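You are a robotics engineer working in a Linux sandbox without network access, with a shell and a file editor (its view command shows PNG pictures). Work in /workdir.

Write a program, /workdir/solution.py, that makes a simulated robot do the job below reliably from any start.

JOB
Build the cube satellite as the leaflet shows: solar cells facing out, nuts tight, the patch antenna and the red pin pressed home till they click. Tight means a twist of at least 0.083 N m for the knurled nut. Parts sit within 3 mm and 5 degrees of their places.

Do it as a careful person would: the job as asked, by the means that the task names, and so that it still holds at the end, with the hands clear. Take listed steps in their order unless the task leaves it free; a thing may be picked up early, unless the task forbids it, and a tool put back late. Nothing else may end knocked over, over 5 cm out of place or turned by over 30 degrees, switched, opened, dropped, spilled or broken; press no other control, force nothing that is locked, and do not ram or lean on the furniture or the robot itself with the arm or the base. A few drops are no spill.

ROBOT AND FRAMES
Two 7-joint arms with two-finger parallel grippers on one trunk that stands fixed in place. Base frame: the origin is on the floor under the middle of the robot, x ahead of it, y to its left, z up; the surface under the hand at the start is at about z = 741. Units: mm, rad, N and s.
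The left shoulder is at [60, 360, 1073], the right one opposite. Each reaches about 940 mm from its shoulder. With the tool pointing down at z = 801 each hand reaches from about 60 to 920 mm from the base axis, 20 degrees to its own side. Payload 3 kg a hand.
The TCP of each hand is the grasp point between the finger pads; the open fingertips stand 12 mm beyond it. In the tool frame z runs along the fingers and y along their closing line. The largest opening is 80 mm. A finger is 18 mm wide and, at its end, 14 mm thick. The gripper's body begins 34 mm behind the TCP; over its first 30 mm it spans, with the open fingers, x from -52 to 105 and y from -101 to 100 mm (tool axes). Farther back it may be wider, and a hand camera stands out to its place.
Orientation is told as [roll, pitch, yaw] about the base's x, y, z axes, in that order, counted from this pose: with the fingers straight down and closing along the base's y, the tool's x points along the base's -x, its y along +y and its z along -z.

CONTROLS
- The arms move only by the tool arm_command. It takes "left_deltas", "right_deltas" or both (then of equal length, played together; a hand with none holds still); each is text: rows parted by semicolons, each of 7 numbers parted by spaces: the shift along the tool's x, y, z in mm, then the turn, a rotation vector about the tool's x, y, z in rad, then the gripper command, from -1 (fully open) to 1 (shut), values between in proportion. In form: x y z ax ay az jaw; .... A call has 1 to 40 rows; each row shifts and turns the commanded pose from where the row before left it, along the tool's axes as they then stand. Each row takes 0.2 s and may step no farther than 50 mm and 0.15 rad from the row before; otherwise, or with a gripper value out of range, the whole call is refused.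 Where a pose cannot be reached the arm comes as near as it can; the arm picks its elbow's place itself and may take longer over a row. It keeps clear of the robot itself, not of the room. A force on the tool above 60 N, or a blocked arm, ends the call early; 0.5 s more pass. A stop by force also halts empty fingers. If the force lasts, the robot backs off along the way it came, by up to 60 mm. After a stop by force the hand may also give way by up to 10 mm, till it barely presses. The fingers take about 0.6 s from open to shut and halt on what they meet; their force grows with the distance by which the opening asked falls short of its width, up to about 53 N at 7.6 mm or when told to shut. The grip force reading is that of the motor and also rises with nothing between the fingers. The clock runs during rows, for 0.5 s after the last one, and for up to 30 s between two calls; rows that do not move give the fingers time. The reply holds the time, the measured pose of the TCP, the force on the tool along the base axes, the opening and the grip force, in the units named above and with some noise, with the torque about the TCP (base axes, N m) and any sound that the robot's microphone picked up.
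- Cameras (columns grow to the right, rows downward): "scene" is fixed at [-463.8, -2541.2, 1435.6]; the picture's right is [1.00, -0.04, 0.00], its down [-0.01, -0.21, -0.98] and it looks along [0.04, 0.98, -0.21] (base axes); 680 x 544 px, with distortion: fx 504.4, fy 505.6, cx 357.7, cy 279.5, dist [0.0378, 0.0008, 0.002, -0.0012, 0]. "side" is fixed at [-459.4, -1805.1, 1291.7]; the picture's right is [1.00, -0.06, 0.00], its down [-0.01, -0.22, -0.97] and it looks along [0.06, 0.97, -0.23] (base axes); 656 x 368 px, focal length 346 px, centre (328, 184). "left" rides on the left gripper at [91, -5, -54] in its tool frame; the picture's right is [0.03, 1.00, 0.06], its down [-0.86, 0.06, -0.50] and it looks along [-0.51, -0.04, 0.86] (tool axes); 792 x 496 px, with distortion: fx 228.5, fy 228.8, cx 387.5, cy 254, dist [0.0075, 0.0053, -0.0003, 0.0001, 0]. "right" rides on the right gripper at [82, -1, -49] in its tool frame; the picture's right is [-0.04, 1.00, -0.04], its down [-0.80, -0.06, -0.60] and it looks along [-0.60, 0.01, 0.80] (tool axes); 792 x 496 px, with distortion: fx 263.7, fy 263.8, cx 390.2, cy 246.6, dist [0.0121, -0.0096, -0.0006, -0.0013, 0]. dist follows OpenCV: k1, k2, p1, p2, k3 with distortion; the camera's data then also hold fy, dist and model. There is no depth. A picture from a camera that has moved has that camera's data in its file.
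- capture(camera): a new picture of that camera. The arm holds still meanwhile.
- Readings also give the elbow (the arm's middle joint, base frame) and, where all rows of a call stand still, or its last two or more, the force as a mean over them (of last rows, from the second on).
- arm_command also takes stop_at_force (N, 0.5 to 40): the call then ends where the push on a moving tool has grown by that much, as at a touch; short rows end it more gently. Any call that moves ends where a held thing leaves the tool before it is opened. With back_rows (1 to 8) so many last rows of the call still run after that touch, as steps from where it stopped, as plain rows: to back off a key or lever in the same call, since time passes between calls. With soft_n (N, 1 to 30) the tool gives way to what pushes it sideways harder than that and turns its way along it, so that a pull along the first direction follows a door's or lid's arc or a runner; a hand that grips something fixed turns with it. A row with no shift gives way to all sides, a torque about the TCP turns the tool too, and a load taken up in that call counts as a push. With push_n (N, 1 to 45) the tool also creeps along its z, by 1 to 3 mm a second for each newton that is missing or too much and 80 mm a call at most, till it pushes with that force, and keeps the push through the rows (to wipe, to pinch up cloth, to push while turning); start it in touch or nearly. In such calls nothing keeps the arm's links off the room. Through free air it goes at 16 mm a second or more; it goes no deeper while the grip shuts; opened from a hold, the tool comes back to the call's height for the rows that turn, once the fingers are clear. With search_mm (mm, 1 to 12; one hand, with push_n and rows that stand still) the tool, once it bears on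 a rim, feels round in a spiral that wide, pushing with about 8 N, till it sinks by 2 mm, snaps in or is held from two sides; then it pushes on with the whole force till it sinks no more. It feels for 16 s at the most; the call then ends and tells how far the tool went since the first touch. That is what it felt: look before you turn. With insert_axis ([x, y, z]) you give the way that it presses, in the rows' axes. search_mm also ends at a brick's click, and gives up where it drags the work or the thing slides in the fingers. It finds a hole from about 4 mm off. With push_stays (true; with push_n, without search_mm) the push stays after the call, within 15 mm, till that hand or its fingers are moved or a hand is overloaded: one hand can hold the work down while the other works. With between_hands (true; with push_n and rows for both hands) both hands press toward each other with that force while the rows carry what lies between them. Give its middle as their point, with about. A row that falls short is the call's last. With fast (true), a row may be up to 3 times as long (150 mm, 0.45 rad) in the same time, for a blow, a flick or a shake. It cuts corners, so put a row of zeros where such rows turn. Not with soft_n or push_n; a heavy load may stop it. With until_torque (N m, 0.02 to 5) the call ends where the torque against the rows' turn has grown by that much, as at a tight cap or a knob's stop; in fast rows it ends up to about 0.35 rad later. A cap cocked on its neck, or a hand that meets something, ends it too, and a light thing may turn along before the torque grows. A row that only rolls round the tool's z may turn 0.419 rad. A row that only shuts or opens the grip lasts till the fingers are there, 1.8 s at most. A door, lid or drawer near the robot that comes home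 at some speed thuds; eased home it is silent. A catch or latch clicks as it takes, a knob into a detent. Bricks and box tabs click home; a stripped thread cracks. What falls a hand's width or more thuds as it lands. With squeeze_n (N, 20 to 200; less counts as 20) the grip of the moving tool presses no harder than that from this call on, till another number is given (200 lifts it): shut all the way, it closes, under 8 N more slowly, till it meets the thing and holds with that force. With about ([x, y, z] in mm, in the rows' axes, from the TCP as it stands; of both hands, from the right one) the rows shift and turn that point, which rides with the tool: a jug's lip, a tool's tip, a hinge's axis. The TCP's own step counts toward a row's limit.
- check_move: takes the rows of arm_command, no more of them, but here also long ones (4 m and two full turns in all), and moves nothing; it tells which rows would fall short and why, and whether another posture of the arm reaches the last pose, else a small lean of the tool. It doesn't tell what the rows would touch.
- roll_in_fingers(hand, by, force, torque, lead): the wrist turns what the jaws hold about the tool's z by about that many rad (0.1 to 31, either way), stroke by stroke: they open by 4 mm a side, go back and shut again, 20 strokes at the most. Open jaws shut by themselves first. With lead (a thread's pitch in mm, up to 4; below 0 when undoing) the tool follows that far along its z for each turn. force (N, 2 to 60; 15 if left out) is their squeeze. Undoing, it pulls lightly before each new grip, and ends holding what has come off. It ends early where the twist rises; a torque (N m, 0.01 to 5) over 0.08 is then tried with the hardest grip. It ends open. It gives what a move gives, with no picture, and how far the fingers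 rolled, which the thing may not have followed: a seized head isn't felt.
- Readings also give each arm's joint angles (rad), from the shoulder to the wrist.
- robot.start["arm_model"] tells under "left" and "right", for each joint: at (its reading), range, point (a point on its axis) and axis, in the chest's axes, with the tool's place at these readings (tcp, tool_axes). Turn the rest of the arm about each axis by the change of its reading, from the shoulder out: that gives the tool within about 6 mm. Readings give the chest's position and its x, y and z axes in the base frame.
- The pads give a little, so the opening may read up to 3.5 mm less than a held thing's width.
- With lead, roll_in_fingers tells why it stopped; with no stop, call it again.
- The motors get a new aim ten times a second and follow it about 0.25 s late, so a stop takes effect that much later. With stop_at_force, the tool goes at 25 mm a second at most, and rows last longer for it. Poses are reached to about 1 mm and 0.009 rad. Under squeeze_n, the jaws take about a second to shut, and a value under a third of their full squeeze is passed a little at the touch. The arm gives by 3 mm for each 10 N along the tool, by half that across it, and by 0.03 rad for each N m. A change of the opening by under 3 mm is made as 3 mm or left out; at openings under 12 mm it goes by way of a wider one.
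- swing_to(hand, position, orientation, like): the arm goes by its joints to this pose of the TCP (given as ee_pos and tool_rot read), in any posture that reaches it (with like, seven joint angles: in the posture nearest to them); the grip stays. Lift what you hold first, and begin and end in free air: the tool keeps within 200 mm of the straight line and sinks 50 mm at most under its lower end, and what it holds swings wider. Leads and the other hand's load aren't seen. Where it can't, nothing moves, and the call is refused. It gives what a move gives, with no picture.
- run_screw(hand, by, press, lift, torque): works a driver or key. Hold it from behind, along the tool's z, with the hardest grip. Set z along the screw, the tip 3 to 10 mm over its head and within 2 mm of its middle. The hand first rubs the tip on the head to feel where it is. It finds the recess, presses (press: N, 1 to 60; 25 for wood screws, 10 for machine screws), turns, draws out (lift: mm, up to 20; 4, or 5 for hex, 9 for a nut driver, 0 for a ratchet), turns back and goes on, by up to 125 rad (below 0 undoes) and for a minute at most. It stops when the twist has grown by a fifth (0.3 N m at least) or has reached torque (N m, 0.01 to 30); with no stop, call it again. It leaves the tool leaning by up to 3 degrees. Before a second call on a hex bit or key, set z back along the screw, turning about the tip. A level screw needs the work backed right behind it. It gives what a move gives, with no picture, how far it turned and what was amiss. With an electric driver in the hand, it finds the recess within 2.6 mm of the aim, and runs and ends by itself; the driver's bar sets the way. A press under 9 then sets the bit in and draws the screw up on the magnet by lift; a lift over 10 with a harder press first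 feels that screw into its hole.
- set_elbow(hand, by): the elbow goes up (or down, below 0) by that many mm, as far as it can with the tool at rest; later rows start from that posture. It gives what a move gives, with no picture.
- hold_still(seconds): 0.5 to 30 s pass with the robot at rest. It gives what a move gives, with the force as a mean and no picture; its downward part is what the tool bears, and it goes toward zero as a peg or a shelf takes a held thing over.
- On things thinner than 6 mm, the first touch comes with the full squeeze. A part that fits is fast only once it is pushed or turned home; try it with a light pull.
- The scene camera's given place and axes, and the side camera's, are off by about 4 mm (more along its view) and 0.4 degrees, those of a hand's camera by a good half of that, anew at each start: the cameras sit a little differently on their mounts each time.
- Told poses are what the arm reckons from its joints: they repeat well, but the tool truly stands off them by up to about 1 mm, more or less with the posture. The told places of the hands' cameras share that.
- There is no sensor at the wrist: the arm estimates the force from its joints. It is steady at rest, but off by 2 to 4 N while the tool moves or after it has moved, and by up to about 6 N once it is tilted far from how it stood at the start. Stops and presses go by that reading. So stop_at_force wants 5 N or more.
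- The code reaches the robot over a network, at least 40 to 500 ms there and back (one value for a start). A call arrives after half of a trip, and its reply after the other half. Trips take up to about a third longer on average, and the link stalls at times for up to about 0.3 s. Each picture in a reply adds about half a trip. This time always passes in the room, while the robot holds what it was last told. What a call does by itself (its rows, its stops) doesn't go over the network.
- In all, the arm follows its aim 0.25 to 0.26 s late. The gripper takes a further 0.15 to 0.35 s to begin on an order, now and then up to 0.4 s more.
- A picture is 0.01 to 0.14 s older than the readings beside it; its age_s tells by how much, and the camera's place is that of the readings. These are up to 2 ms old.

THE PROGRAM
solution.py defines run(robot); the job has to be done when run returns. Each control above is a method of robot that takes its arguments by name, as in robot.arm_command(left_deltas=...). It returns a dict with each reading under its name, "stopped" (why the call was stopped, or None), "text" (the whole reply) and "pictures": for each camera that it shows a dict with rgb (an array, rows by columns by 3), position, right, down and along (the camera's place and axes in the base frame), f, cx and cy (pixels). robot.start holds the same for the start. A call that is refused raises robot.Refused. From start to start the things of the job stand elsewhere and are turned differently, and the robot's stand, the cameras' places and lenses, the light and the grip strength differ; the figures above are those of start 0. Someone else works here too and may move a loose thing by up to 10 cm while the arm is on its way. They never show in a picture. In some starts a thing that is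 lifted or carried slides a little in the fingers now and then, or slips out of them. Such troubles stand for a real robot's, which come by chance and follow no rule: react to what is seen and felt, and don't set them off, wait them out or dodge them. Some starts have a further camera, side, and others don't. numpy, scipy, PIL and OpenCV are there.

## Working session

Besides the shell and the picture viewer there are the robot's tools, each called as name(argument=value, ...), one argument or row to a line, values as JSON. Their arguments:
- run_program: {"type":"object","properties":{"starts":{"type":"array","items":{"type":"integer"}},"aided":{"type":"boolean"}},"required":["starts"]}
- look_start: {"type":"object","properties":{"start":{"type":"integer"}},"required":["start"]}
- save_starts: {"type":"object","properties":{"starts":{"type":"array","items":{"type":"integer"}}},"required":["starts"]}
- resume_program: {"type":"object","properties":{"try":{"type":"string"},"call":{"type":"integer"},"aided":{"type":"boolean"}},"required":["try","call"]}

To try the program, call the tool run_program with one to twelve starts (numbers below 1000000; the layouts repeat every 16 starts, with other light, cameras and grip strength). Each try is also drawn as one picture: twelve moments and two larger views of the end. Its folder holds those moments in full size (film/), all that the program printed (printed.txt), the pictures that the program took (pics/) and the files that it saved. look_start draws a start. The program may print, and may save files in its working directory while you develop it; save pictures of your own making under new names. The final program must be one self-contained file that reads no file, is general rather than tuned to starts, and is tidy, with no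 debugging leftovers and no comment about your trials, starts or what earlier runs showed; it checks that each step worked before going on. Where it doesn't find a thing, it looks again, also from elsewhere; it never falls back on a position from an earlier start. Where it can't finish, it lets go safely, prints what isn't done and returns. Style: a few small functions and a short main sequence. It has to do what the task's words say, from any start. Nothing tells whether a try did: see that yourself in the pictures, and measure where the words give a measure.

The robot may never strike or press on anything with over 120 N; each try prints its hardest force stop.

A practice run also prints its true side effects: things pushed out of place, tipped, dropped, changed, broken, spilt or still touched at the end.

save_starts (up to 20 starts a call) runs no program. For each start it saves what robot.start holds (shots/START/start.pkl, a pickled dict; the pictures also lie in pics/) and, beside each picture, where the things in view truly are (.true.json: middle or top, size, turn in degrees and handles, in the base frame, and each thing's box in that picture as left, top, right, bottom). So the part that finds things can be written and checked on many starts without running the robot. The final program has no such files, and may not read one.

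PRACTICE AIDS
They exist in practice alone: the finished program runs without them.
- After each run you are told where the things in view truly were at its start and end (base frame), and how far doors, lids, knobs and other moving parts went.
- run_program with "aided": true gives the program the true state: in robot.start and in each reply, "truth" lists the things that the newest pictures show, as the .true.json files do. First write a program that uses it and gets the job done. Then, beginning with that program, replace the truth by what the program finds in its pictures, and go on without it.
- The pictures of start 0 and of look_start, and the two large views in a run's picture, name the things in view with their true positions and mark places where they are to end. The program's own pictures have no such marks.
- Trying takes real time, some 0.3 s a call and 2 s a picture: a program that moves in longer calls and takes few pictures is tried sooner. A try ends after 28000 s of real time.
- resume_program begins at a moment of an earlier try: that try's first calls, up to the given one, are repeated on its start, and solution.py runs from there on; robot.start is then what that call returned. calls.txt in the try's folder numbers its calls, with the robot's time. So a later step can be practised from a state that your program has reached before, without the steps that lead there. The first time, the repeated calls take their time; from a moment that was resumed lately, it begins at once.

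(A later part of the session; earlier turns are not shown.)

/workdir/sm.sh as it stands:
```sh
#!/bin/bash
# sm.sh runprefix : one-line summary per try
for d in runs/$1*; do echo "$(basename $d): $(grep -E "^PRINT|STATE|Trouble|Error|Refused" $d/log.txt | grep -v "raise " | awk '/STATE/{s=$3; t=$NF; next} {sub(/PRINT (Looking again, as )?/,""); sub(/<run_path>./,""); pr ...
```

run_program(
  starts=[68,69,71,72,73,74,75,76,77,78,79,80],
  aided=true,
)

```text
start 68: the program ran to its end; ended at 1237 s after 475 calls; force stops 0; side effects: none; picture: runs/039_start68/film.png
truly, at the start (base frame, mm): satellite frame middle [668.0, 68.0, 792.0], turned 22.0 degrees; battery board middle [735.0, 299.0, 750.0], turned 101.0 degrees; spacer bar middle [765.0, -185.0, 749.0], turned 128.0 degrees; spacer bar middle [769.0, -242.0, 749.0], turned -1.0 degrees; computer board middle [724.0, 412.0, 750.0], turned -169.0 degrees; spacer bar middle [831.0, -268.0, 749.0], turned 130.0 degrees; spacer bar middle [861.0, -296.0, 749.0], turned 105.0 degrees; radio board middle [598.0, 287.0, 743.0], turned 76.0 degrees; antenna deck middle [600.0, 404.0, 759.0], turned 51.0 degrees; solar panel middle [752.0, -47.0, 781.0], turned -73.0 degrees; solar panel middle [784.0, -38.0, 781.0], turned -73.0 degrees; solar panel middle [815.0, -28.0, 781.0], turned -73.0 degrees; solar panel middle [846.0, -19.0, 781.0], turned -73.0 degrees; knurled nut middle [722.0, -246.0, 744.0], turned 103.0 degrees; knurled nut middle [740.0, -301.0, 744.0], turned -123.0 degrees; knurled nut middle [767.0, -337.0, 744.0], turned 2.0 degrees
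truly, at the end (base frame, mm): satellite frame middle [628.0, 68.0, 792.0], turned -2.0 degrees; battery board middle [628.0, 68.0, 766.0], turned -2.0 degrees; computer board middle [628.0, 69.0, 794.0], turned -2.0 degrees; spacer bar middle [597.0, 70.0, 796.0], turned 178.0 degrees; antenna deck middle [628.0, 69.0, 833.0], turned -2.0 degrees; solar panel middle [626.0, 25.0, 792.0], turned -2.0 degrees; solar panel middle [584.0, 70.0, 792.0], turned -92.0 degrees; solar panel middle [671.0, 67.0, 792.0], turned 88.0 degrees; knurled nut middle [598.0, 98.0, 847.0], turned -21.0 degrees; knurled nut middle [740.0, -301.0, 744.0], turned -123.0 degrees; knurled nut middle [767.0, -337.0, 744.0], turned 2.0 degrees; knurled nut middle [804.0, -330.0, 744.0], turned -29.0 degrees; patch antenna middle [720.0, -345.0, 742.0], turned -60.0 degrees; safety pin middle [650.0, -79.0, 739.0], turned -174.0 degrees; pink kit tray middle [672.0, 360.0, 738.0], turned -90.0 degrees
STOPPED the troubles do not end

start 69: the program ran to its end; ended at 864 s after 372 calls; force stops 0; side effects: none; picture: runs/039_start69/film.png
truly, at the start (base frame, mm): satellite frame middle [705.0, 78.0, 812.0], turned -111.0 degrees; battery board middle [791.0, 274.0, 768.0], turned 91.0 degrees; spacer bar middle [780.0, -252.0, 767.0], turned 78.0 degrees; spacer bar middle [790.0, -285.0, 767.0], turned 88.0 degrees; computer board middle [646.0, 391.0, 768.0], turned -179.0 degrees; spacer bar middle [785.0, -324.0, 767.0], turned 73.0 degrees; spacer bar middle [800.0, -367.0, 767.0], turned 101.0 degrees; radio board middle [659.0, 270.0, 762.0], turned -27.0 degrees; antenna deck middle [771.0, 393.0, 778.0], turned 66.0 degrees; solar panel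 middle [761.0, -71.0, 801.0], turned -93.0 degrees; solar panel middle [795.0, -73.0, 801.0], turned -93.0 degrees; solar panel middle [829.0, -75.0, 801.0], turned -93.0 degrees; solar panel middle [863.0, -77.0, 801.0], turned -93.0 degrees; knurled nut middle [718.0, -216.0, 762.0], turned 132.0 degrees; knurled nut middle [700.0, -260.0, 762.0], turned 116.0 degrees; knurled nut middle [707.0, -307.0, 762.0], turned 43.0 degrees
truly, at the end (base frame, mm): satellite frame middle [651.0, 70.0, 812.0], turned -81.0 degrees; battery board middle [651.0, 71.0, 786.0], turned -81.0 degrees; spacer bar middle [661.0, 40.0, 816.0], turned 99.0 degrees; spacer bar middle [660.0, 40.0, 787.0], turned -81.0 degrees; computer board middle [651.0, 71.0, 815.0], turned -81.0 degrees; spacer bar middle [646.0, 103.0, 787.0], turned -81.0 degrees; spacer bar middle [646.0, 103.0, 816.0], turned -81.0 degrees; radio board middle [651.0, 71.0, 838.0], turned -81.0 degrees; antenna deck middle [651.0, 71.0, 856.0], turned -81.0 degrees; solar panel middle [606.0, 63.0, 812.0], turned -81.0 degrees; solar panel middle [659.0, 25.0, 812.0], turned 9.0 degrees; solar panel middle [644.0, 116.0, 812.0], turned -170.0 degrees; solar panel middle [697.0, 78.0, 812.0], turned 99.0 degrees; knurled nut middle [631.0, 34.0, 874.0], turned 52.0 degrees; knurled nut middle [675.0, 107.0, 874.0], turned -55.0 degrees; knurled nut middle [689.0, 44.0, 874.0], turned -8.0 degrees
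done

start 71: the program ran to its end; ended at 1383 s after 572 calls; force stops 0; side effects: none; picture: runs/039_start71/film.png
truly, at the start (base frame, mm): satellite frame middle [631.0, -86.0, 799.0], turned 95.0 degrees; battery board middle [661.0, 323.0, 756.0], turned -1.0 degrees; spacer bar middle [772.0, -315.0, 756.0], turned -109.0 degrees; spacer bar middle [741.0, -334.0, 756.0], turned 54.0 degrees; computer board middle [814.0, 192.0, 756.0], turned 31.0 degrees; spacer bar middle [749.0, -372.0, 756.0], turned 87.0 degrees; spacer bar middle [734.0, -421.0, 756.0], turned 50.0 degrees; radio board middle [684.0, 164.0, 750.0], turned -176.0 degrees; antenna deck middle [790.0, 310.0, 765.0], turned 59.0 degrees; solar panel middle [816.0, -54.0, 787.0], turned -108.0 degrees; solar panel middle [847.0, -64.0, 787.0], turned -108.0 degrees; solar panel middle [878.0, -74.0, 787.0], turned -108.0 degrees; solar panel middle [910.0, -84.0, 787.0], turned -108.0 degrees; knurled nut middle [695.0, -298.0, 751.0], turned -40.0 degrees; knurled nut middle [669.0, -309.0, 751.0], turned -7.0 degrees; knurled nut middle [689.0, -363.0, 751.0], turned 106.0 degrees
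truly, at the end (base frame, mm): satellite frame middle [641.0, 0.0, 799.0], turned 80.0 degrees; battery board middle [642.0, 0.0, 773.0], turned 80.0 degrees; spacer bar middle [636.0, -31.0, 802.0], turned -100.0 degrees; computer board middle [641.0, 0.0, 801.0], turned 80.0 degrees; radio board middle [641.0, 0.0, 823.0], turned 80.0 degrees; antenna deck middle [641.0, 0.0, 841.0], turned 80.0 degrees; solar panel middle [649.0, 44.0, 799.0], turned 170.0 degrees; solar panel middle [597.0, 7.0, 799.0], turned -100.0 degrees; solar panel middle [633.0, -44.0, 799.0], turned -10.0 degrees; solar panel middle [685.0, -8.0, 799.0], turned 80.0 degrees; knurled nut middle [664.0, -36.0, 858.0], turned 118.0 degrees; knurled nut middle [671.0, 26.0, 858.0], turned 17.0 degrees; knurled nut middle [615.0, 36.0, 858.0], turned -174.0 degrees; knurled nut middle [608.0, -26.0, 858.0], turned -134.0 degrees; patch antenna middle [641.0, 0.0, 864.0], turned -11.0 degrees; safety pin middle [675.0, -6.0, 855.0], turned -38.0 degrees
done

start 72: the program ran to its end; ended at 823 s after 389 calls; force stops 0; side effects: none; picture: runs/039_start72/film.png
truly, at the start (base frame, mm): satellite frame middle [786.0, 24.0, 803.0], turned 88.0 degrees; battery board middle [777.0, 229.0, 758.0], turned 73.0 degrees; spacer bar middle [801.0, -257.0, 757.0], turned -72.0 degrees; spacer bar middle [798.0, -313.0, 757.0], turned 105.0 degrees; computer board middle [663.0, 411.0, 758.0], turned 68.0 degrees; spacer bar middle [765.0, -348.0, 757.0], turned 90.0 degrees; spacer bar middle [795.0, -393.0, 757.0], turned 80.0 degrees; radio board middle [627.0, 267.0, 751.0], turned 145.0 degrees; antenna deck middle [806.0, 380.0, 768.0], turned -101.0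 degrees; solar panel middle [803.0, -131.0, 791.0], turned -69.0 degrees; solar panel middle [836.0, -119.0, 791.0], turned -69.0 degrees; solar panel middle [868.0, -107.0, 791.0], turned -69.0 degrees; solar panel middle [900.0, -94.0, 791.0], turned -69.0 degrees; knurled nut middle [730.0, -256.0, 752.0], turned 71.0 degrees; knurled nut middle [734.0, -292.0, 752.0], turned 123.0 degrees; knurled nut middle [707.0, -333.0, 752.0], turned -35.0 degrees
truly, at the end (base frame, mm): satellite frame middle [651.0, 70.0, 803.0], turned 73.0 degrees; battery board middle [651.0, 70.0, 776.0], turned 74.0 degrees; spacer bar middle [656.0, 102.0, 807.0], turned -107.0 degrees; spacer bar middle [642.0, 39.0, 807.0], turned 73.0 degrees; computer board middle [651.0, 70.0, 805.0], turned 73.0 degrees; spacer bar middle [641.0, 39.0, 777.0], turned 74.0 degrees; spacer bar middle [656.0, 102.0, 777.0], turned 74.0 degrees; radio board middle [651.0, 71.0, 828.0], turned 74.0 degrees; antenna deck middle [651.0, 70.0, 847.0], turned 73.0 degrees; solar panel middle [607.0, 84.0, 803.0], turned -107.0 degrees; solar panel middle [696.0, 57.0, 803.0], turned 73.0 degrees; solar panel middle [638.0, 26.0, 803.0], turned -16.0 degrees; solar panel middle [665.0, 115.0, 803.0], turned 163.0 degrees; knurled nut middle [685.0, 94.0, 865.0], turned 115.0 degrees; knurled nut middle [670.0, 30.0, 865.0], turned -163.0 degrees; knurled nut middle [628.0, 111.0, 865.0], turned 39.0 degrees
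done

start 73: the program ran to its end; ended at 1351 s after 555 calls; force stops 0; side effects: none; picture: runs/039_start73/film.png
truly, at the start (base frame, mm): satellite frame middle [668.0, -30.0, 799.0], turned -138.0 degrees; battery board middle [821.0, 232.0, 754.0], turned 103.0 degrees; spacer bar middle [851.0, -318.0, 753.0], turned 110.0 degrees; spacer bar middle [865.0, -360.0, 753.0], turned 91.0 degrees; computer board middle [688.0, 375.0, 754.0], turned -58.0 degrees; spacer bar middle [830.0, -399.0, 753.0], turned 89.0 degrees; spacer bar middle [822.0, -445.0, 753.0], turned 123.0 degrees; radio board middle [692.0, 229.0, 747.0], turned -86.0 degrees; antenna deck middle [846.0, 389.0, 764.0], turned -55.0 degrees; solar panel middle [804.0, -186.0, 787.0], turned -98.0 degrees; solar panel middle [839.0, -191.0, 787.0], turned -98.0 degrees; solar panel middle [873.0, -196.0, 787.0], turned -98.0 degrees; solar panel middle [907.0, -200.0, 787.0], turned -98.0 degrees; knurled nut middle [796.0, -293.0, 748.0], turned -28.0 degrees; knurled nut middle [767.0, -350.0, 748.0], turned 14.0 degrees; knurled nut middle [774.0, -399.0, 748.0], turned -45.0 degrees
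truly, at the end (base frame, mm): satellite frame middle [639.0, -58.0, 799.0], turned -171.0 degrees; battery board middle [640.0, -57.0, 772.0], turned -171.0 degrees; spacer bar middle [672.0, -52.0, 803.0], turned -171.0 degrees; spacer bar middle [608.0, -67.0, 773.0], turned -170.0 degrees; computer board middle [639.0, -57.0, 801.0], turned -171.0 degrees; spacer bar middle [671.0, -53.0, 773.0], turned -171.0 degrees; spacer bar middle [608.0, -66.0, 803.0], turned -171.0 degrees; radio board middle [639.0, -57.0, 824.0], turned -171.0 degrees; antenna deck middle [640.0, -57.0, 843.0], turned -171.0 degrees; solar panel middle [632.0, -12.0, 799.0], turned -171.0 degrees; solar panel middle [593.0, -65.0, 799.0], turned -81.0 degrees; solar panel middle [647.0, -103.0, 799.0], turned 9.0 degrees; solar panel middle [685.0, -50.0, 799.0], turned 99.0 degrees; knurled nut middle [613.0, -96.0, 861.0], turned -109.0 degrees; knurled nut middle [650.0, -21.0, 857.0], turned 97.0 degrees; knurled nut middle [603.0, -38.0, 861.0], turned 6.0 degrees
done

start 74: the program ran to its end; ended at 867 s after 397 calls; force stops 0; side effects: none; picture: runs/039_start74/film.png
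truly, at the start (base frame, mm): satellite frame middle [717.0, 72.0, 796.0], turned -101.0 degrees; battery board middle [780.0, 251.0, 751.0], turned -86.0 degrees; spacer bar middle [857.0, -320.0, 751.0], turned -123.0 degrees; spacer bar middle [834.0, -350.0, 751.0], turned -122.0 degrees; computer board middle [692.0, 400.0, 751.0], turned 179.0 degrees; spacer bar middle [811.0, -393.0, 751.0], turned -126.0 degrees; spacer bar middle [772.0, -408.0, 751.0], turned 59.0 degrees; radio board middle [643.0, 295.0, 745.0], turned -98.0 degrees; antenna deck middle [829.0, 391.0, 761.0], turned 132.0 degrees; solar panel middle [723.0, -111.0, 784.0], turned -92.0 degrees; solar panel middle [757.0, -112.0, 784.0], turned -92.0 degrees; solar panel middle [792.0, -113.0, 784.0], turned -92.0 degrees; solar panel middle [827.0, -114.0, 784.0], turned -92.0 degrees; knurled nut middle [777.0, -273.0, 745.0], turned 1.0 degrees; knurled nut middle [766.0, -300.0, 745.0], turned -43.0 degrees; knurled nut middle [740.0, -325.0, 745.0], turned -89.0 degrees
truly, at the end (base frame, mm): satellite frame middle [650.0, 61.0, 796.0], turned -86.0 degrees; battery board middle [650.0, 61.0, 769.0], turned -86.0 degrees; spacer bar middle [656.0, 29.0, 800.0], turned 94.0 degrees; spacer bar middle [647.0, 93.0, 800.0], turned 94.0 degrees; computer board middle [650.0, 61.0, 799.0], turned -86.0 degrees; spacer bar middle [656.0, 29.0, 770.0], turned 94.0 degrees; spacer bar middle [647.0, 93.0, 770.0], turned -86.0 degrees; radio board middle [650.0, 61.0, 822.0], turned -86.0 degrees; antenna deck middle [650.0, 61.0, 841.0], turned -86.0 degrees; solar panel middle [603.0, 57.0, 796.0], turned -85.0 degrees; solar panel middle [654.0, 14.0, 796.0], turned 5.0 degrees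; solar panel middle [647.0, 107.0, 796.0], turned -176.0 degrees; solar panel middle [697.0, 65.0, 796.0], turned 94.0 degrees; knurled nut middle [627.0, 26.0, 859.0], turned -84.0 degrees; knurled nut middle [618.0, 91.0, 859.0], turned -128.0 degrees; knurled nut middle [686.0, 31.0, 859.0], turned -175.0 degrees
done

start 75: the program ran to its end; ended at 947 s after 379 calls; force stops 0; side effects: none; picture: runs/039_start75/film.png
truly, at the start (base frame, mm): satellite frame middle [695.0, 53.0, 813.0], turned -28.0 degrees; battery board middle [675.0, 418.0, 768.0], turned 26.0 degrees; spacer bar middle [828.0, -247.0, 767.0], turned 86.0 degrees; spacer bar middle [860.0, -290.0, 767.0], turned -98.0 degrees; computer board middle [823.0, 264.0, 768.0], turned 37.0 degrees; spacer bar middle [851.0, -328.0, 767.0], turned -89.0 degrees; spacer bar middle [868.0, -370.0, 767.0], turned -113.0 degrees; radio board middle [686.0, 281.0, 761.0], turned -168.0 degrees; antenna deck middle [840.0, 411.0, 778.0], turned -49.0 degrees; solar panel middle [713.0, -125.0, 801.0], turned -88.0 degrees; solar panel middle [748.0, -124.0, 801.0], turned -88.0 degrees; solar panel middle [783.0, -123.0, 801.0], turned -88.0 degrees; solar panel middle [818.0, -121.0, 801.0], turned -88.0 degrees; knurled nut middle [766.0, -266.0, 761.0], turned -64.0 degrees; knurled nut middle [783.0, -302.0, 761.0], turned 151.0 degrees; knurled nut middle [775.0, -340.0, 761.0], turned -162.0 degrees
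truly, at the end (base frame, mm): satellite frame middle [662.0, 25.0, 813.0], turned 2.0 degrees; battery board middle [662.0, 25.0, 786.0], turned 2.0 degrees; computer board middle [662.0, 25.0, 816.0], turned 2.0 degrees; spacer bar middle [629.0, 25.0, 817.0], turned 2.0 degrees; radio board middle [663.0, 25.0, 839.0], turned 2.0 degrees; antenna deck middle [662.0, 25.0, 857.0], turned 2.0 degrees; solar panel middle [664.0, -22.0, 813.0], turned 2.0 degrees; solar panel middle [661.0, 72.0, 813.0], turned -178.0 degrees; solar panel middle [615.0, 24.0, 813.0], turned -88.0 degrees; solar panel middle [709.0, 27.0, 813.0], turned 92.0 degrees; knurled nut middle [694.0, 60.0, 876.0], turned -62.0 degrees; knurled nut middle [696.0, 0.0, 876.0], turned 153.0 degrees; knurled nut middle [630.0, -6.0, 876.0], turned -160.0 degrees; knurled nut middle [628.0, 54.0, 876.0], turned 153.0 degrees; patch antenna middle [662.0, 25.0, 882.0], turned 92.0 degrees; safety pin middle [663.0, -11.0, 873.0], turned -12.0 degrees
done

start 76: the program ran to its end; ended at 957 s after 431 calls; force stops 0; side effects: none; picture: runs/039_start76/film.png
truly, at the start (base frame, mm): satellite frame middle [699.0, 77.0, 800.0], turned 110.0 degrees; battery board middle [750.0, 293.0, 756.0], turned -90.0 degrees; spacer bar middle [814.0, -236.0, 755.0], turned 102.0 degrees; spacer bar middle [858.0, -269.0, 755.0], turned 82.0 degrees; computer board middle [626.0, 449.0, 756.0], turned -60.0 degrees; spacer bar middle [843.0, -319.0, 755.0], turned 126.0 degrees; spacer bar middle [869.0, -365.0, 755.0], turned 118.0 degrees; radio board middle [604.0, 320.0, 749.0], turned 113.0 degrees; antenna deck middle [757.0, 460.0, 765.0], turned 153.0 degrees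; solar panel middle [763.0, -67.0, 788.0], turned -98.0 degrees; solar panel middle [797.0, -71.0, 788.0], turned -98.0 degrees; solar panel middle [832.0, -76.0, 788.0], turned -98.0 degrees; solar panel middle [866.0, -81.0, 788.0], turned -98.0 degrees; knurled nut middle [760.0, -252.0, 749.0], turned 16.0 degrees; knurled nut middle [796.0, -302.0, 749.0], turned 113.0 degrees; knurled nut middle [794.0, -331.0, 749.0], turned 59.0 degrees
truly, at the end (base frame, mm): satellite frame middle [630.0, 100.0, 800.0], turned 96.0 degrees; battery board middle [629.0, 100.0, 773.0], turned 96.0 degrees; spacer bar middle [632.0, 67.0, 774.0], turned 96.0 degrees; computer board middle [630.0, 101.0, 803.0], turned 96.0 degrees; radio board middle [630.0, 100.0, 826.0], turned 95.0 degrees; antenna deck middle [629.0, 100.0, 844.0], turned 96.0 degrees; solar panel middle [626.0, 146.0, 800.0], turned -175.0 degrees; solar panel middle [583.0, 96.0, 800.0], turned -84.0 degrees; solar panel middle [634.0, 54.0, 800.0], turned 6.0 degrees; solar panel middle [676.0, 105.0, 800.0], turned 95.0 degrees; knurled nut middle [603.0, 65.0, 863.0], turned 112.0 degrees; knurled nut middle [652.0, 135.0, 863.0], turned -156.0 degrees; knurled nut middle [593.0, 129.0, 863.0], turned 154.0 degrees; knurled nut middle [662.0, 70.0, 863.0], turned -152.0 degrees; patch antenna middle [629.0, 100.0, 869.0], turned -174.0 degrees; safety pin middle [664.0, 104.0, 860.0], turned -95.0 degrees
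done

start 77: the program ran to its end; ended at 1338 s after 517 calls; force stops 0; side effects: none; picture: runs/039_start77/film.png
truly, at the start (base frame, mm): satellite frame middle [630.0, -12.0, 794.0], turned -15.0 degrees; battery board middle [851.0, 212.0, 750.0], turned 99.0 degrees; spacer bar middle [789.0, -276.0, 749.0], turned 89.0 degrees; spacer bar middle [833.0, -306.0, 749.0], turned 101.0 degrees; computer board middle [708.0, 383.0, 750.0], turned -80.0 degrees; spacer bar middle [835.0, -357.0, 749.0], turned 118.0 degrees; spacer bar middle [834.0, -399.0, 749.0], turned -85.0 degrees; radio board middle [703.0, 221.0, 744.0], turned 138.0 degrees; antenna deck middle [857.0, 358.0, 760.0], turned 153.0 degrees; solar panel middle [798.0, -150.0, 783.0], turned -60.0 degrees; solar panel middle [828.0, -133.0, 783.0], turned -60.0 degrees; solar panel middle [858.0, -115.0, 783.0], turned -60.0 degrees; solar panel middle [886.0, -99.0, 783.0], turned -60.0 degrees; knurled nut middle [728.0, -277.0, 744.0], turned -3.0 degrees; knurled nut middle [727.0, -367.0, 744.0], turned -163.0 degrees; knurled nut middle [752.0, -407.0, 744.0], turned 170.0 degrees
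truly, at the end (base frame, mm): satellite frame middle [661.0, 42.0, 794.0], turned -1.0 degrees; battery board middle [661.0, 41.0, 768.0], turned -1.0 degrees; spacer bar middle [693.0, 45.0, 798.0], turned -1.0 degrees; spacer bar middle [629.0, 42.0, 769.0], turned 179.0 degrees; computer board middle [661.0, 42.0, 797.0], turned -1.0 degrees; spacer bar middle [629.0, 43.0, 798.0], turned 179.0 degrees; spacer bar middle [693.0, 45.0, 769.0], turned -1.0 degrees; radio board middle [661.0, 42.0, 819.0], turned -1.0 degrees; antenna deck middle [661.0, 42.0, 837.0], turned -1.0 degrees; solar panel middle [660.0, -4.0, 794.0], turned -1.0 degrees; solar panel middle [662.0, 87.0, 794.0], turned 179.0 degrees; solar panel middle [706.0, 41.0, 794.0], turned 89.0 degrees; solar panel middle [615.0, 42.0, 794.0], turned -91.0 degrees; knurled nut middle [693.0, 74.0, 856.0], turned -4.0 degrees; knurled nut middle [629.0, 71.0, 856.0], turned -165.0 degrees; knurled nut middle [628.0, 13.0, 856.0], turned 167.0 degrees
done

start 78: the program ran to its end; ended at 897 s after 407 calls; force stops 0; side effects: none; picture: runs/039_start78/film.png
truly, at the start (base frame, mm): satellite frame middle [885.0, -21.0, 809.0], turned 66.0 degrees; battery board middle [794.0, 177.0, 765.0], turned 82.0 degrees; spacer bar middle [779.0, -411.0, 764.0], turned 28.0 degrees; spacer bar middle [754.0, -445.0, 764.0], turned 39.0 degrees; computer board middle [667.0, 316.0, 765.0], turned -46.0 degrees; spacer bar middle [720.0, -463.0, 764.0], turned 15.0 degrees; spacer bar middle [680.0, -505.0, 764.0], turned 31.0 degrees; radio board middle [675.0, 188.0, 759.0], turned -54.0 degrees; antenna deck middle [812.0, 287.0, 775.0], turned -20.0 degrees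; solar panel middle [773.0, -223.0, 797.0], turned -73.0 degrees; solar panel middle [806.0, -213.0, 797.0], turned -73.0 degrees; solar panel middle [838.0, -203.0, 797.0], turned -73.0 degrees; solar panel middle [870.0, -194.0, 797.0], turned -73.0 degrees; knurled nut middle [727.0, -387.0, 759.0], turned -116.0 degrees; knurled nut middle [703.0, -411.0, 759.0], turned -82.0 degrees; knurled nut middle [676.0, -404.0, 759.0], turned -70.0 degrees
truly, at the end (base frame, mm): satellite frame middle [669.0, -30.0, 809.0], turned 81.0 degrees; battery board middle [670.0, -30.0, 783.0], turned 81.0 degrees; spacer bar middle [670.0, 2.0, 813.0], turned 81.0 degrees; spacer bar middle [665.0, -61.0, 813.0], turned 81.0 degrees; computer board middle [670.0, -30.0, 812.0], turned 81.0 degrees; spacer bar middle [671.0, 2.0, 784.0], turned 81.0 degrees; spacer bar middle [664.0, -62.0, 784.0], turned 80.0 degrees; radio board middle [670.0, -31.0, 834.0], turned 81.0 degrees; antenna deck middle [670.0, -30.0, 852.0], turned 81.0 degrees; solar panel middle [714.0, -37.0, 809.0], turned 81.0 degrees; solar panel middle [677.0, 15.0, 809.0], turned 171.0 degrees; solar panel middle [624.0, -23.0, 809.0], turned -99.0 degrees; solar panel middle [662.0, -75.0, 809.0], turned -9.0 degrees; knurled nut middle [699.0, -3.0, 870.0], turned -35.0 degrees; knurled nut middle [693.0, -66.0, 870.0], turned 3.0 degrees; knurled nut middle [642.0, 6.0, 870.0], turned 11.0 degrees
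done

start 79: the program ran to its end; ended at 846 s after 383 calls; force stops 0; side effects: none; picture: runs/039_start79/film.png
truly, at the start (base frame, mm): satellite frame middle [626.0, -137.0, 807.0], turned 1.0 degrees; battery board middle [845.0, -327.0, 763.0], turned 172.0 degrees; spacer bar middle [771.0, 307.0, 762.0], turned -80.0 degrees; spacer bar middle [821.0, 287.0, 762.0], turned 128.0 degrees; computer board middle [817.0, -501.0, 763.0], turned -97.0 degrees; spacer bar middle [854.0, 253.0, 762.0], turned 155.0 degrees; spacer bar middle [886.0, 213.0, 762.0], turned -5.0 degrees; radio board middle [708.0, -467.0, 757.0], turned -16.0 degrees; antenna deck middle [674.0, -326.0, 773.0], turned -41.0 degrees; solar panel middle [784.0, -123.0, 795.0], turned -97.0 degrees; solar panel middle [818.0, -127.0, 795.0], turned -97.0 degrees; solar panel middle [851.0, -131.0, 795.0], turned -97.0 degrees; solar panel middle [885.0, -135.0, 795.0], turned -97.0 degrees; knurled nut middle [727.0, 243.0, 757.0], turned -154.0 degrees; knurled nut middle [764.0, 208.0, 757.0], turned -17.0 degrees; knurled nut middle [786.0, 183.0, 757.0], turned 165.0 degrees
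truly, at the end (base frame, mm): satellite frame middle [651.0, 91.0, 807.0], turned 31.0 degrees; battery board middle [650.0, 92.0, 780.0], turned 31.0 degrees; spacer bar middle [623.0, 74.0, 782.0], turned -149.0 degrees; spacer bar middle [676.0, 111.0, 782.0], turned 32.0 degrees; computer board middle [651.0, 91.0, 810.0], turned 31.0 degrees; spacer bar middle [623.0, 74.0, 811.0], turned 31.0 degrees; spacer bar middle [676.0, 111.0, 811.0], turned -148.0 degrees; radio board middle [650.0, 91.0, 832.0], turned 31.0 degrees; antenna deck middle [651.0, 91.0, 850.0], turned 31.0 degrees; solar panel middle [627.0, 130.0, 807.0], turned -148.0 degrees; solar panel middle [612.0, 67.0, 807.0], turned -59.0 degrees; solar panel middle [674.0, 52.0, 807.0], turned 32.0 degrees; solar panel middle [690.0, 115.0, 807.0], turned 121.0 degrees; knurled nut middle [608.0, 99.0, 868.0], turned -123.0 degrees; knurled nut middle [661.0, 136.0, 868.0], turned 14.0 degrees; knurled nut middle [638.0, 49.0, 868.0], turned -164.0 degrees
done

start 80: the program ran to its end; ended at 1127 s after 468 calls; force stops 0; side effects: none; picture: runs/039_start80/film.png
truly, at the start (base frame, mm): satellite frame middle [645.0, -115.0, 804.0], turned 92.0 degrees; battery board middle [829.0, 164.0, 759.0], turned -17.0 degrees; spacer bar middle [718.0, -256.0, 759.0], turned -68.0 degrees; spacer bar middle [726.0, -283.0, 759.0], turned -68.0 degrees; computer board middle [681.0, 295.0, 759.0], turned 168.0 degrees; spacer bar middle [731.0, -333.0, 759.0], turned 94.0 degrees; spacer bar middle [702.0, -382.0, 759.0], turned 117.0 degrees; radio board middle [675.0, 128.0, 753.0], turned 116.0 degrees; antenna deck middle [812.0, 284.0, 769.0], turned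 80.0 degrees; solar panel middle [818.0, -105.0, 792.0], turned -99.0 degrees; solar panel middle [852.0, -110.0, 792.0], turned -99.0 degrees; solar panel middle [886.0, -116.0, 792.0], turned -99.0 degrees; solar panel middle [919.0, -121.0, 792.0], turned -99.0 degrees; knurled nut middle [654.0, -253.0, 754.0], turned -36.0 degrees; knurled nut middle [642.0, -310.0, 754.0], turned 131.0 degrees; knurled nut middle [663.0, -342.0, 754.0], turned -165.0 degrees
truly, at the end (base frame, mm): satellite frame middle [765.0, -574.0, 804.0], turned 93.0 degrees; battery board middle [764.0, -575.0, 777.0], turned 93.0 degrees; spacer bar middle [760.0, -542.0, 778.0], turned -87.0 degrees; spacer bar middle [767.0, -607.0, 808.0], turned -87.0 degrees; computer board middle [765.0, -575.0, 806.0], turned 93.0 degrees; spacer bar middle [759.0, -543.0, 808.0], turned 93.0 degrees; spacer bar middle [767.0, -607.0, 778.0], turned 93.0 degrees; radio board middle [765.0, -575.0, 829.0], turned 93.0 degrees; antenna deck middle [765.0, -574.0, 847.0], turned 93.0 degrees; solar panel middle [762.0, -528.0, 804.0], turned -177.0 degrees; solar panel middle [719.0, -577.0, 804.0], turned -87.0 degrees; solar panel middle [767.0, -620.0, 804.0], turned 3.0 degrees; solar panel middle [811.0, -572.0, 804.0], turned 93.0 degrees; knurled nut middle [730.0, -544.0, 866.0], turned 58.0 degrees; knurled nut middle [738.0, -608.0, 866.0], turned -136.0 degrees; knurled nut middle [796.0, -605.0, 866.0], turned 48.0 degrees
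done
```

```bash
cd /workdir; ./sm.sh 039; sed -n '/STATE step11/,$p' runs/039_start68/log.txt | grep -v "^#[0-9]* view" | sed -e "s/ arm_//; s/{'stop_at_force': \([0-9]*\)}/sf\1/" | tr -s ' ' | grep -n "PRINT\|follow\|roll\|sf1\|squeeze" | cut -c1-210 | head -70
```

```text
039_start68: [arranged] Trouble: the battery board is not where it was expected; [step11] Trouble: the frame is not where it was expected; [step11] Trouble: the frame is not where it was expected; [step11] Trouble: the arm met something; [step11] Trouble: the frame is not where it was expected; [step11] Trouble: the frame is not where it was expected; [step11] Trouble: the arm met something; [step11] STOPPED the troubles do not e
039_start69: [step5] Trouble: the radio board is not where it was expected; [step17] done; real 1365
039_start71: [arranged] UPSET; [step4] Trouble: the spacer bar is not where it was expected; [step14] Trouble: the knurled nut is not where it was expected; [step17] done; real 1902
039_start72: [step15] Trouble: the red pin is not where it was expected; [step17] done; real 1415
039_start73: [survey] Trouble: the frame is not where it was expected; [arranged] UPSET; [step4] Trouble: the spacer bar is not where it was expected; [step4] Trouble: there is no spacer bar to be taken; [step17] done; real 2249
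039_start74: [step17] done; real 1271
039_start75: [step15] Trouble: the red pin is not where it was expected; [step17] done; real 1346
039_start76: [step17] done; real 1411
039_start77: [survey] Trouble: the frame is not where it was expected; [survey] Trouble: the fingers met something at the red pin; [survey] Trouble: the red pin is not where it was expected; [rack] Trouble: the antenna deck does not go in; [step17] done; real 1905
039_start78: [step17] done; real 1414
039_start79: [step5] Trouble: the radio board is not where it was expected; [step17] done; real 1502
039_start80: [step10] Trouble: the frame is not where it was expected; [step10] Trouble: the frame is not where it was expected; [step10] Trouble: the frame is not where it was expected; [step17] done; real 2194
5: fit 328 follow knurled nut [61] sup 0.90 at [ 721.83 -246.38 735.91] 0.0 moved [ 0.03 0.24 -0. ] [ 0. -0. 0.01]
6: fit 329 follow knurled nut [61] sup 0.90 at [ 721.83 -246.38 735.91] 0.0 moved [ 0.03 0.24 -0. ] [ 0. -0. 0.01]
8:#276 r sf10 [ 721.8 -246.5 757.7] F [-0.6 -0.2 0.8] Tz -0.05 w 23.0 0.1 q0.8,0.0 
9:#277 r {'squeeze_n': 200} [ 721.8 -246.5 757.7] F [-0.5 -0.1 0.9] Tz -0.06 w 14.0 35.4 q0.8,0.0 
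12: fit 331 follow frame [62] sup 0.83 at [623.34 98.22 732.4 ] 8.2 moved [ 0.16 -0.16 0.19] [-0. 0. 0.35]
13: fit 332 follow frame [62] sup 0.83 at [623.34 98.22 732.4 ] 8.2 moved [ 0.16 -0.16 0.19] [-0. 0. 0.35]
27:#281 r sf12 [588.3 121.9 864.9] F [-1.8 -2.6 8. ] Tz 0.03 w 14.0 35.1 q0.8,0.1 
32: fit 345 follow frame [63] sup 0.78 at [623.34 98.23 732.24] 8.3 moved [-0. 0. -0.16] [-0. 0. 0.07]
33: fit 346 follow frame [63] sup 0.78 at [623.34 98.23 732.24] 8.3 moved [-0. 0. -0.16] [-0. 0. 0.07]
35:#288 r sf10 [588.7 121.5 860.8] F [ 0.8 0.7 -0.7] Tz 0.06 w 21.2 0.0 q0.9,0.6 
36:#289 r {'squeeze_n': 20} [588.5 121.6 861. ] F [ 0.8 0.9 -0.3] Tz -0.01 w 14.0 19.3 q0.9,0.6 
37:#290 r {'squeeze_n': 20} [589.1 121.9 861.1] F [0.2 0.3 1.2] Tz -0.02 w 21.2 0.1 q0.9,0.6 
41: fit 347 follow frame [64] sup 0.79 at [623.2 98.7 732.11] 8.0 moved [-0.07 0.49 -0.12] [-0. 0. -0.32]
42: fit 348 follow frame [64] sup 0.80 at [623.19 98.73 732.13] 8.0 moved [-0.07 0.52 -0.11] [-0. 0. -0.34]
44:#296 r sf10 [588.9 122.2 861.2] F [-0.7 1.7 0.5] Tz 0.04 w 21.2 0.1 q0.9,0.6 
45:#297 r {'squeeze_n': 20} [588.8 122.2 861.2] F [-0.8 1.7 0.5] Tz 0.1 w 14.0 18.6 q0.9,0.6 
46:#298 r {'squeeze_n': 20} [588.2 122.7 861.1] F [ 0.5 0.1 -0.6] Tz 0.08 w 21.2 0.1 q0.9,0.6 
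50: fit 349 follow frame [65] sup 0.77 at [623.29 98.57 731.99] 7.7 moved [ 0.08 -0.17 -0.15] [-0. 0. -0.21]
51: fit 350 follow frame [65] sup 0.78 at [623.3 98.55 731.97] 7.7 moved [ 0.08 -0.19 -0.16] [-0. 0. -0.21]
53:#304 r sf10 [588.8 122.3 861.2] F [ 0.5 -0.2 -0.2] Tz 0.1 w 21.2 0.0 q0.9,0.6 
54:#305 r {'squeeze_n': 20} [589. 122. 861.2] F [ 0.4 0.2 -0.4] Tz 0.13 w 14.4 18.6 q0.9,0.6 
55:#306 r {'squeeze_n': 20} [589. 121.7 860.7] F [-0.8 0.1 0. ] Tz 0.11 w 20.9 0.0 q0.9,0.6 
59: fit 351 follow frame [66] sup 0.79 at [622.91 99. 732.04] 7.4 moved [-0.32 0.5 0.07] [-0. 0. -0.37]
60: fit 352 follow frame [66] sup 0.80 at [622.84 99. 732.03] 7.3 moved [-0.39 0.51 0.06] [-0. 0. -0.41]
62:#312 r sf10 [588. 122.9 860.9] F [-0.3 0.8 0.7] Tz 0.03 w 20.9 0.1 q0.9,0.6 
63:#313 r {'squeeze_n': 20} [588.5 122.7 861. ] F [-0.5 0. 0.6] Tz -0.05 w 14.0 18.5 q0.9,0.6 
64:#314 r {'squeeze_n': 20} [588.9 123. 860.1] F [-0.2 -0.3 -0.5] Tz 0.05 w 21.2 0.1 q0.9,0.6 
68: fit 353 follow frame [67] sup 0.78 at [622.47 99.44 732.01] 7.1 moved [-0.31 0.48 -0.02] [-0. 0. -0.21]
69: fit 354 follow frame [67] sup 0.78 at [622.4 99.46 732.01] 7.1 moved [-0.38 0.51 -0.01] [-0. 0. -0.22]
71:#320 r sf10 [588.3 123.7 860.8] F [ 0. -0.3 -0.3] Tz 0.16 w 21.2 0.1 q0.9,0.6 
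72:#321 r {'squeeze_n': 20} [588.3 123.5 860.9] F [-0.2 -0.2 -0.2] Tz 0.12 w 14.0 18.6 q0.9,0.6 
73:#322 r roll {'by': 1.15, 'force': 20, 'torque': 0.13, 'lead': 0.75} [588.1 122.9 860.6] F [ 0.3 -0.1 0. ] Tz 0.09 w 23.0 0.0 q0.8,0.4 fingers rolled: 1.152 | strokes: 2
75:#324 r {'squeeze_n': 20} [587.8 124.3 860.7] F [ 0.7 -0.4 0.1] Tz 0.0 w 20.9 0.0 q0.9,0.6 
79: fit 355 follow frame [68] sup 0.76 at [622.17 100.13 731.98] 6.3 moved [-0.21 0.72 -0.03] [-0. 0. -0.86]
80: fit 356 follow frame [68] sup 0.75 at [622.16 100.24 732.04] 6.3 moved [-0.2 0.83 0.03] [-0. 0. -0.86]
82:#330 r sf10 [588.7 124.8 860.6] F [-0.3 -0.5 0.4] Tz 0.03 w 20.9 0.0 q0.9,0.6 
83:#331 r {'squeeze_n': 20} [588.7 124.9 860.6] F [-0.1 0.1 0.8] Tz 0.06 w 14.0 19.2 q0.9,0.6 
84:#332 r roll {'by': 1.15, 'force': 25, 'torque': 0.13, 'lead': 0.75} [588.4 124.4 860.4] F [-0.2 0.4 1.6] Tz 0.08 w 23.4 0.1 q0.8,0.4 fingers rolled: 1.152 | strokes: 2
86:#334 r {'squeeze_n': 20} [587.6 125.4 861.6] F [0.3 1.1 0.1] Tz -0.12 w 21.2 0.1 q0.9,0.6 
90: fit 357 follow frame [69] sup 0.80 at [622.06 100.07 731.99] 6.2 moved [-0.11 -0.05 0.01] [-0. 0. -0.03]
91: fit 358 follow frame [69] sup 0.80 at [622.06 100.07 731.99] 6.2 moved [-0.11 -0.05 0.01] [-0. 0. -0.03]
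93:#340 r sf10 [588.1 124.5 860.8] F [ 0.3 -0.1 0.8] Tz -0.02 w 21.2 0.1 q0.9,0.6 
94:#341 r {'squeeze_n': 20} [587.9 124.6 860.8] F [ 0.3 -0.7 0.8] Tz 0.03 w 14.0 19.7 q0.9,0.6 
95:#342 r roll {'by': 1.15, 'force': 30, 'torque': 0.13, 'lead': 0.75} [587.9 124.5 860.6] F [-0.6 0.7 -0.4] Tz 0.01 w 23.0 0.0 q0.8,0.4 fingers rolled: 1.152 | strokes: 2
97:#344 r {'squeeze_n': 20} [588. 124.1 861.7] F [-0.1 -0.3 -0.1] Tz -0.28 w 20.9 0.0 q0.9,0.6 
101: fit 359 follow frame [70] sup 0.75 at [621.99 100.1 732.07] 6.4 moved [-0.07 0.04 0.08] [-0. 0. 0.14]
102: fit 360 follow frame [70] sup 0.75 at [621.99 100.1 732.07] 6.4 moved [-0.07 0.04 0.08] [-0. 0. 0.14]
104:#350 r sf10 [588. 124.3 860.4] F [-0.1 0.3 0. ] Tz -0.13 w 20.9 0.1 q0.9,0.6 
105:#351 r {'squeeze_n': 20} [588. 124.2 861. ] F [ 0. 0.6 -0.2] Tz 0.0 w 13.7 19.1 q0.9,0.6 
106:#352 r roll {'by': 1.15, 'force': 35, 'torque': 0.13, 'lead': 0.75} [587.8 124. 860.9] F [ 0. -0.2 0.7] Tz -0.01 w 22.3 0.0 q0.8,0.4 fingers rolled: 1.152 | strokes: 2
108:#354 r {'squeeze_n': 20} [587.5 125. 861.3] F [-0.8 0.8 -0.3] Tz -0.06 w 20.9 0.1 q0.9,0.6 
112: fit 361 follow frame [71] sup 0.07 at [621.89 100.03 732.06] 6.6 moved [-0.1 -0.06 -0. ] [-0. -0. 0.24]
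113: fit 362 follow frame [71] sup 0.10 at [627.31 103.42 731.99] 6.8 moved [ 5.66 2.71 -0.07] [-0. 0. 0.47]
114: fit 363 follow frame [71] sup 0.10 at [622.31 87.64 732.07] -12.5 moved [ 3.24 -12.03 0.01] [ 0. -0. 1.1]
115: fit 364 follow frame [71] sup 0.10 at [625.93 89.65 732.07] -7.7 moved [ 5.46 -9.74 0. ] [ 0. -0. 0.98]
116: fit 365 follow frame [71] sup 0.11 at [631.67 113.47 732.04] -4.3 moved [ 8.81 13.95 -0.02] [-0. 0. -0.63]
117: fit 366 follow frame [71] sup 0.10 at [620.66 92.91 732.07] 1.6 moved [-1.5 -7.15 0. ] [ 0. -0. 0.24]
118: fit 367 follow frame [71] sup 0.10 at [630.63 115.42 732.05] 5.4 moved [10.28 14.27 -0.01] [-0. 0. -0.93]
119: fit 368 follow frame [71] sup 0.11 at [632.32 98.1 732.06] 11.8 moved [ 9.74 -4. -0.01] [0. 0. 0.41]
120: fit 369 follow frame [71] sup 0.09 at [614.41 88.52 732.09] 17.6 moved [-10.54 -8.97 0.03] [ 0. -0. 1.26]
121: fit 370 follow frame [71] sup 0.07 at [627.74 91.14 732.06] 22.5 moved [ 2.1 -10.44 -0.01] [ 0. -0. 1.11]
122: fit 371 follow frame [71] sup 0.09 at [622.17 91.76 732.07] 27.0 moved [-3.54 -7.55 0. ] [ 0. -0. 0.65]
123:PRINT Trouble: the frame is not where it was expected
132: fit 372 follow frame [76] sup 0.68 at [616.8 73.26 731.89] -34.0 moved [0.72 0.53 0.08] [-0. -0. -0.03]
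133: fit 373 follow frame [76] sup 0.74 at [617.07 73.21 732.06] -33.9 moved [0.97 0.64 0.25] [-0. -0. 0.03]
136:#374 r sf10 [607.4 114.3 860.9] F [ 0.6 1.3 -0.5] Tz 0.02 w 20.9 0.0 q1.0,0.9 
137:#375 r {'squeeze_n': 20} [607.3 114.3 860.8] F [ 2.1 2.3 -0.4] Tz -0.1 w 13.7 18.3 q1.0,0.9 
138:#376 r {'squeeze_n': 20} [607.6 114. 860.8] F [-0.1 -0.1 0.4] Tz -0.06 w 20.9 0.1 q1.0,0.9 
144: fit 374 follow frame [77] sup 0.07 at [617.12 73.09 732.06] -33.7 moved [ 0.11 -0.07 -0.01] [0. 0. 0.18]
145: fit 375 follow frame [77] sup 0.10 at [615.04 68.64 732.08] -33.6 moved [ 0.86 -4.93 0.01] [0. 0. 0.25]
```

```bash
cd /workdir; sed -n '/^#351 /,$p' runs/039_start68/log.txt | grep -v "^#[0-9]* view" | sed -e "s/ arm_//; s/{'stop_at_force': \([0-9]*\)}/sf\1/" | tr -s ' ' | grep "PRINT\|follow.*sup 0.[4-9]\|roll\|squeeze\|stopped" | cut -c1-230 | head -40; grep -h "roll" runs/03[45]*/log.txt | sed -e "s/{'by': 1.15, //; s/, 'torque.*}//; s/\[[^]]*\] F \[[^]]*\]//" | tr -s ' ' | cut -c1-200 | head -12; for d in runs/03[45]*; do echo $d $(grep "roll\|STATE" $d/log.txt | awk '/STATE/{printf "| "; next} {f=$7; printf "%s%s ", f, ($0~/torque asked/)?"T":(($0~/rose|rise/)?"r":"")}' | tr -d ',' | sed 's/\(| \)\+/| /g'); done
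```

```text
#351 r {'squeeze_n': 20} [588. 124.2 861. ] F [ 0. 0.6 -0.2] Tz 0.0 w 13.7 19.1 q0.9,0.6 
#352 r roll {'by': 1.15, 'force': 35, 'torque': 0.13, 'lead': 0.75} [587.8 124. 860.9] F [ 0. -0.2 0.7] Tz -0.01 w 22.3 0.0 q0.8,0.4 fingers rolled: 1.152 | strokes: 2
#354 r {'squeeze_n': 20} [587.5 125. 861.3] F [-0.8 0.8 -0.3] Tz -0.06 w 20.9 0.1 q0.9,0.6 
PRINT Trouble: the frame is not where it was expected
 fit 372 follow frame [76] sup 0.68 at [616.8 73.26 731.89] -34.0 moved [0.72 0.53 0.08] [-0. -0. -0.03]
 fit 373 follow frame [76] sup 0.74 at [617.07 73.21 732.06] -33.9 moved [0.97 0.64 0.25] [-0. -0. 0.03]
#375 r {'squeeze_n': 20} [607.3 114.3 860.8] F [ 2.1 2.3 -0.4] Tz -0.1 w 13.7 18.3 q1.0,0.9 
#376 r {'squeeze_n': 20} [607.6 114. 860.8] F [-0.1 -0.1 0.4] Tz -0.06 w 20.9 0.1 q1.0,0.9 
PRINT Trouble: the frame is not where it was expected
 fit 385 follow frame [82] sup 0.45 at [597.7 54.08 732.11] -71.6 moved [ 0.46 0.48 -0.01] [ 0. -0. 0.01]
 fit 386 follow frame [82] sup 0.71 at [598.2 54.06 731.6 ] -71.4 moved [ 0.64 0.95 -0.52] [-0. -0. 0.21]
#400 r {'squeeze_n': 20} [614.9 92.1 860.4] F [0.2 0.5 0. ] Tz 0.02 w 14.0 18.0 q-0.9,2.5 
#401 r {'squeeze_n': 20} [616.2 91.2 861.3] F [1.6 0.5 1.5] Tz -0.08 w 0.0 26.9 q-0.9,2.4 stopped in row 23 (right hand): the held thing left the tool; the commanded pose is now the measured one
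PRINT Trouble: the arm met something
 fit 387 follow frame [87] sup 0.65 at [574.54 80.35 732.01] -145.5 moved [-0.95 -0.52 -0.02] [-0. 0. 0.39]
 fit 388 follow frame [87] sup 0.81 at [574.87 80.5 732.11] -145.2 moved [-1.31 -0.46 0.08] [-0. 0. 0.74]
#421 r {'squeeze_n': 20} [616.2 75.3 861.5] F [-0.7 0.3 -0.5] Tz -0.04 w 14.0 18.7 q1.0,0.9 
#422 r {'squeeze_n': 20} [616.4 75.2 861.9] F [ 0.1 -0.2 0. ] Tz -0.14 w 20.9 0.0 q1.0,0.9 
PRINT Trouble: the frame is not where it was expected
 fit 401 follow frame [93] sup 0.74 at [582.24 108.26 731.96] 137.6 moved [-1.24 0.19 -0.36] [-0. 0. -0.04]
#446 r {'squeeze_n': 20} [586.4 66. 861.4] F [-0.3 -0.2 0.7] Tz -0.03 w 14.0 18.6 q-0.8,2.4 
#447 r {'squeeze_n': 20} [586. 66.1 861. ] F [0.1 0.1 0. ] Tz -0.22 w 20.9 0.0 q-0.8,2.4 
PRINT Trouble: the frame is not where it was expected
 fit 413 follow frame [99] sup 0.76 at [619.81 106.27 732.19] 65.5 moved [0.22 0.16 0.25] [-0. 0. 0.53]
 fit 414 follow frame [99] sup 0.76 at [619.81 106.27 732.19] 65.5 moved [0.22 0.16 0.25] [-0. 0. 0.53]
#470 r {'squeeze_n': 20} [581.5 89.1 861. ] F [ 0.9 0.4 -0.3] Tz -0.05 w 14.0 17.8 q0.7,0.1 
#471 r {'squeeze_n': 20} [580.7 89.7 861.6] F [-1.1 0.3 0.4] Tz -0.13 w 0.0 18.3 q0.7,-0.1 stopped in row 35 (right hand): the held thing left the tool; the commanded pose is now the measured one
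PRINT Trouble: the arm met something
PRINT STOPPED the troubles do not end
PRINT Not done: knurled nut
PRINT Not done: knurled nut
PRINT Not done: knurled nut
PRINT Not done: knurled nut
PRINT Not done: red pin
PRINT Not done: patch antenna
#346 r roll 'force': 20 Tz -0.21 w 25.0 0.0 q0.9,0.1 fingers rolled: 1.152 | strokes: 2
#356 r roll 'force': 20 Tz 0.05 w 24.6 0.0 q0.9,0.1 fingers rolled: 1.152 | strokes: 2
#366 r roll 'force': 20 Tz -0.02 w 24.6 0.1 q1.0,0.3 fingers rolled: 0.035 | strokes: 2 | stopped: the twist at the wrist rose to the torque asked for
#368 r roll 'force': 20 Tz 0.0 w 24.4 0.0 q1.0,0.3 fingers rolled: 0.035 | strokes: 2 | stopped: the twist at the wrist rose to the torque asked for
#425 r roll 'force': 20 Tz -0.04 w 24.7 0.1 q0.9,0.4 fingers rolled: 1.152 | strokes: 2
#435 r roll 'force': 20 Tz -0.05 w 25.0 0.1 q0.9,0.3 fingers rolled: 1.152 | strokes: 2
#445 r roll 'force': 20 Tz -0.11 w 24.4 0.0 q0.9,0.5 fingers rolled: 0.035 | strokes: 2 | stopped: the twist at the wrist rose to the torque asked for
#447 r roll 'force': 20 Tz 0.0 w 24.4 0.0 q0.9,0.5 fingers rolled: 0.035 | strokes: 2 | stopped: the twist at the wrist rose to the torque asked for
#501 r roll 'force': 20 Tz -0.09 w 25.0 0.0 q0.8,0.4 fingers rolled: 1.152 | strokes: 2
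#511 r roll 'force': 20 Tz 0.12 w 25.0 0.1 q0.8,0.4 fingers rolled: 1.152 | strokes: 2
#521 r roll 'force': 20 Tz 0.02 w 24.6 0.1 q0.8,0.5 fingers rolled: 0.471 | strokes: 2 | stopped: the twist at the wrist rose to the torque asked for
#523 r roll 'force': 20 Tz 0.04 w 24.6 0.1 q0.8,0.6 fingers rolled: 0.035 | strokes: 2 | stopped: the twist at the wrist rose to the torque asked for
runs/034_start53 | 20 20 20T 20T | 20 20 20T 20T | 20 20 20T 20T | 20 20 20T 20T |
runs/034_start54 | 20 20 20 20 20 20 20 20 20 20
runs/034_start55 | 20 20 20 20T 20 20 20T 20T | 20 20 20 20T 20T | 20 20 20 20 20T 20T | 20 20 20 20T 20T |
runs/034_start56 | 20 20 20 20T 20T | 20 20 20 20T 20T | 20 20 20 20T 20T | 20 20 20 20T 20T |
runs/035_start45 |
runs/035_start54 | 20 25 30T 30T |
runs/035_start55 |
```

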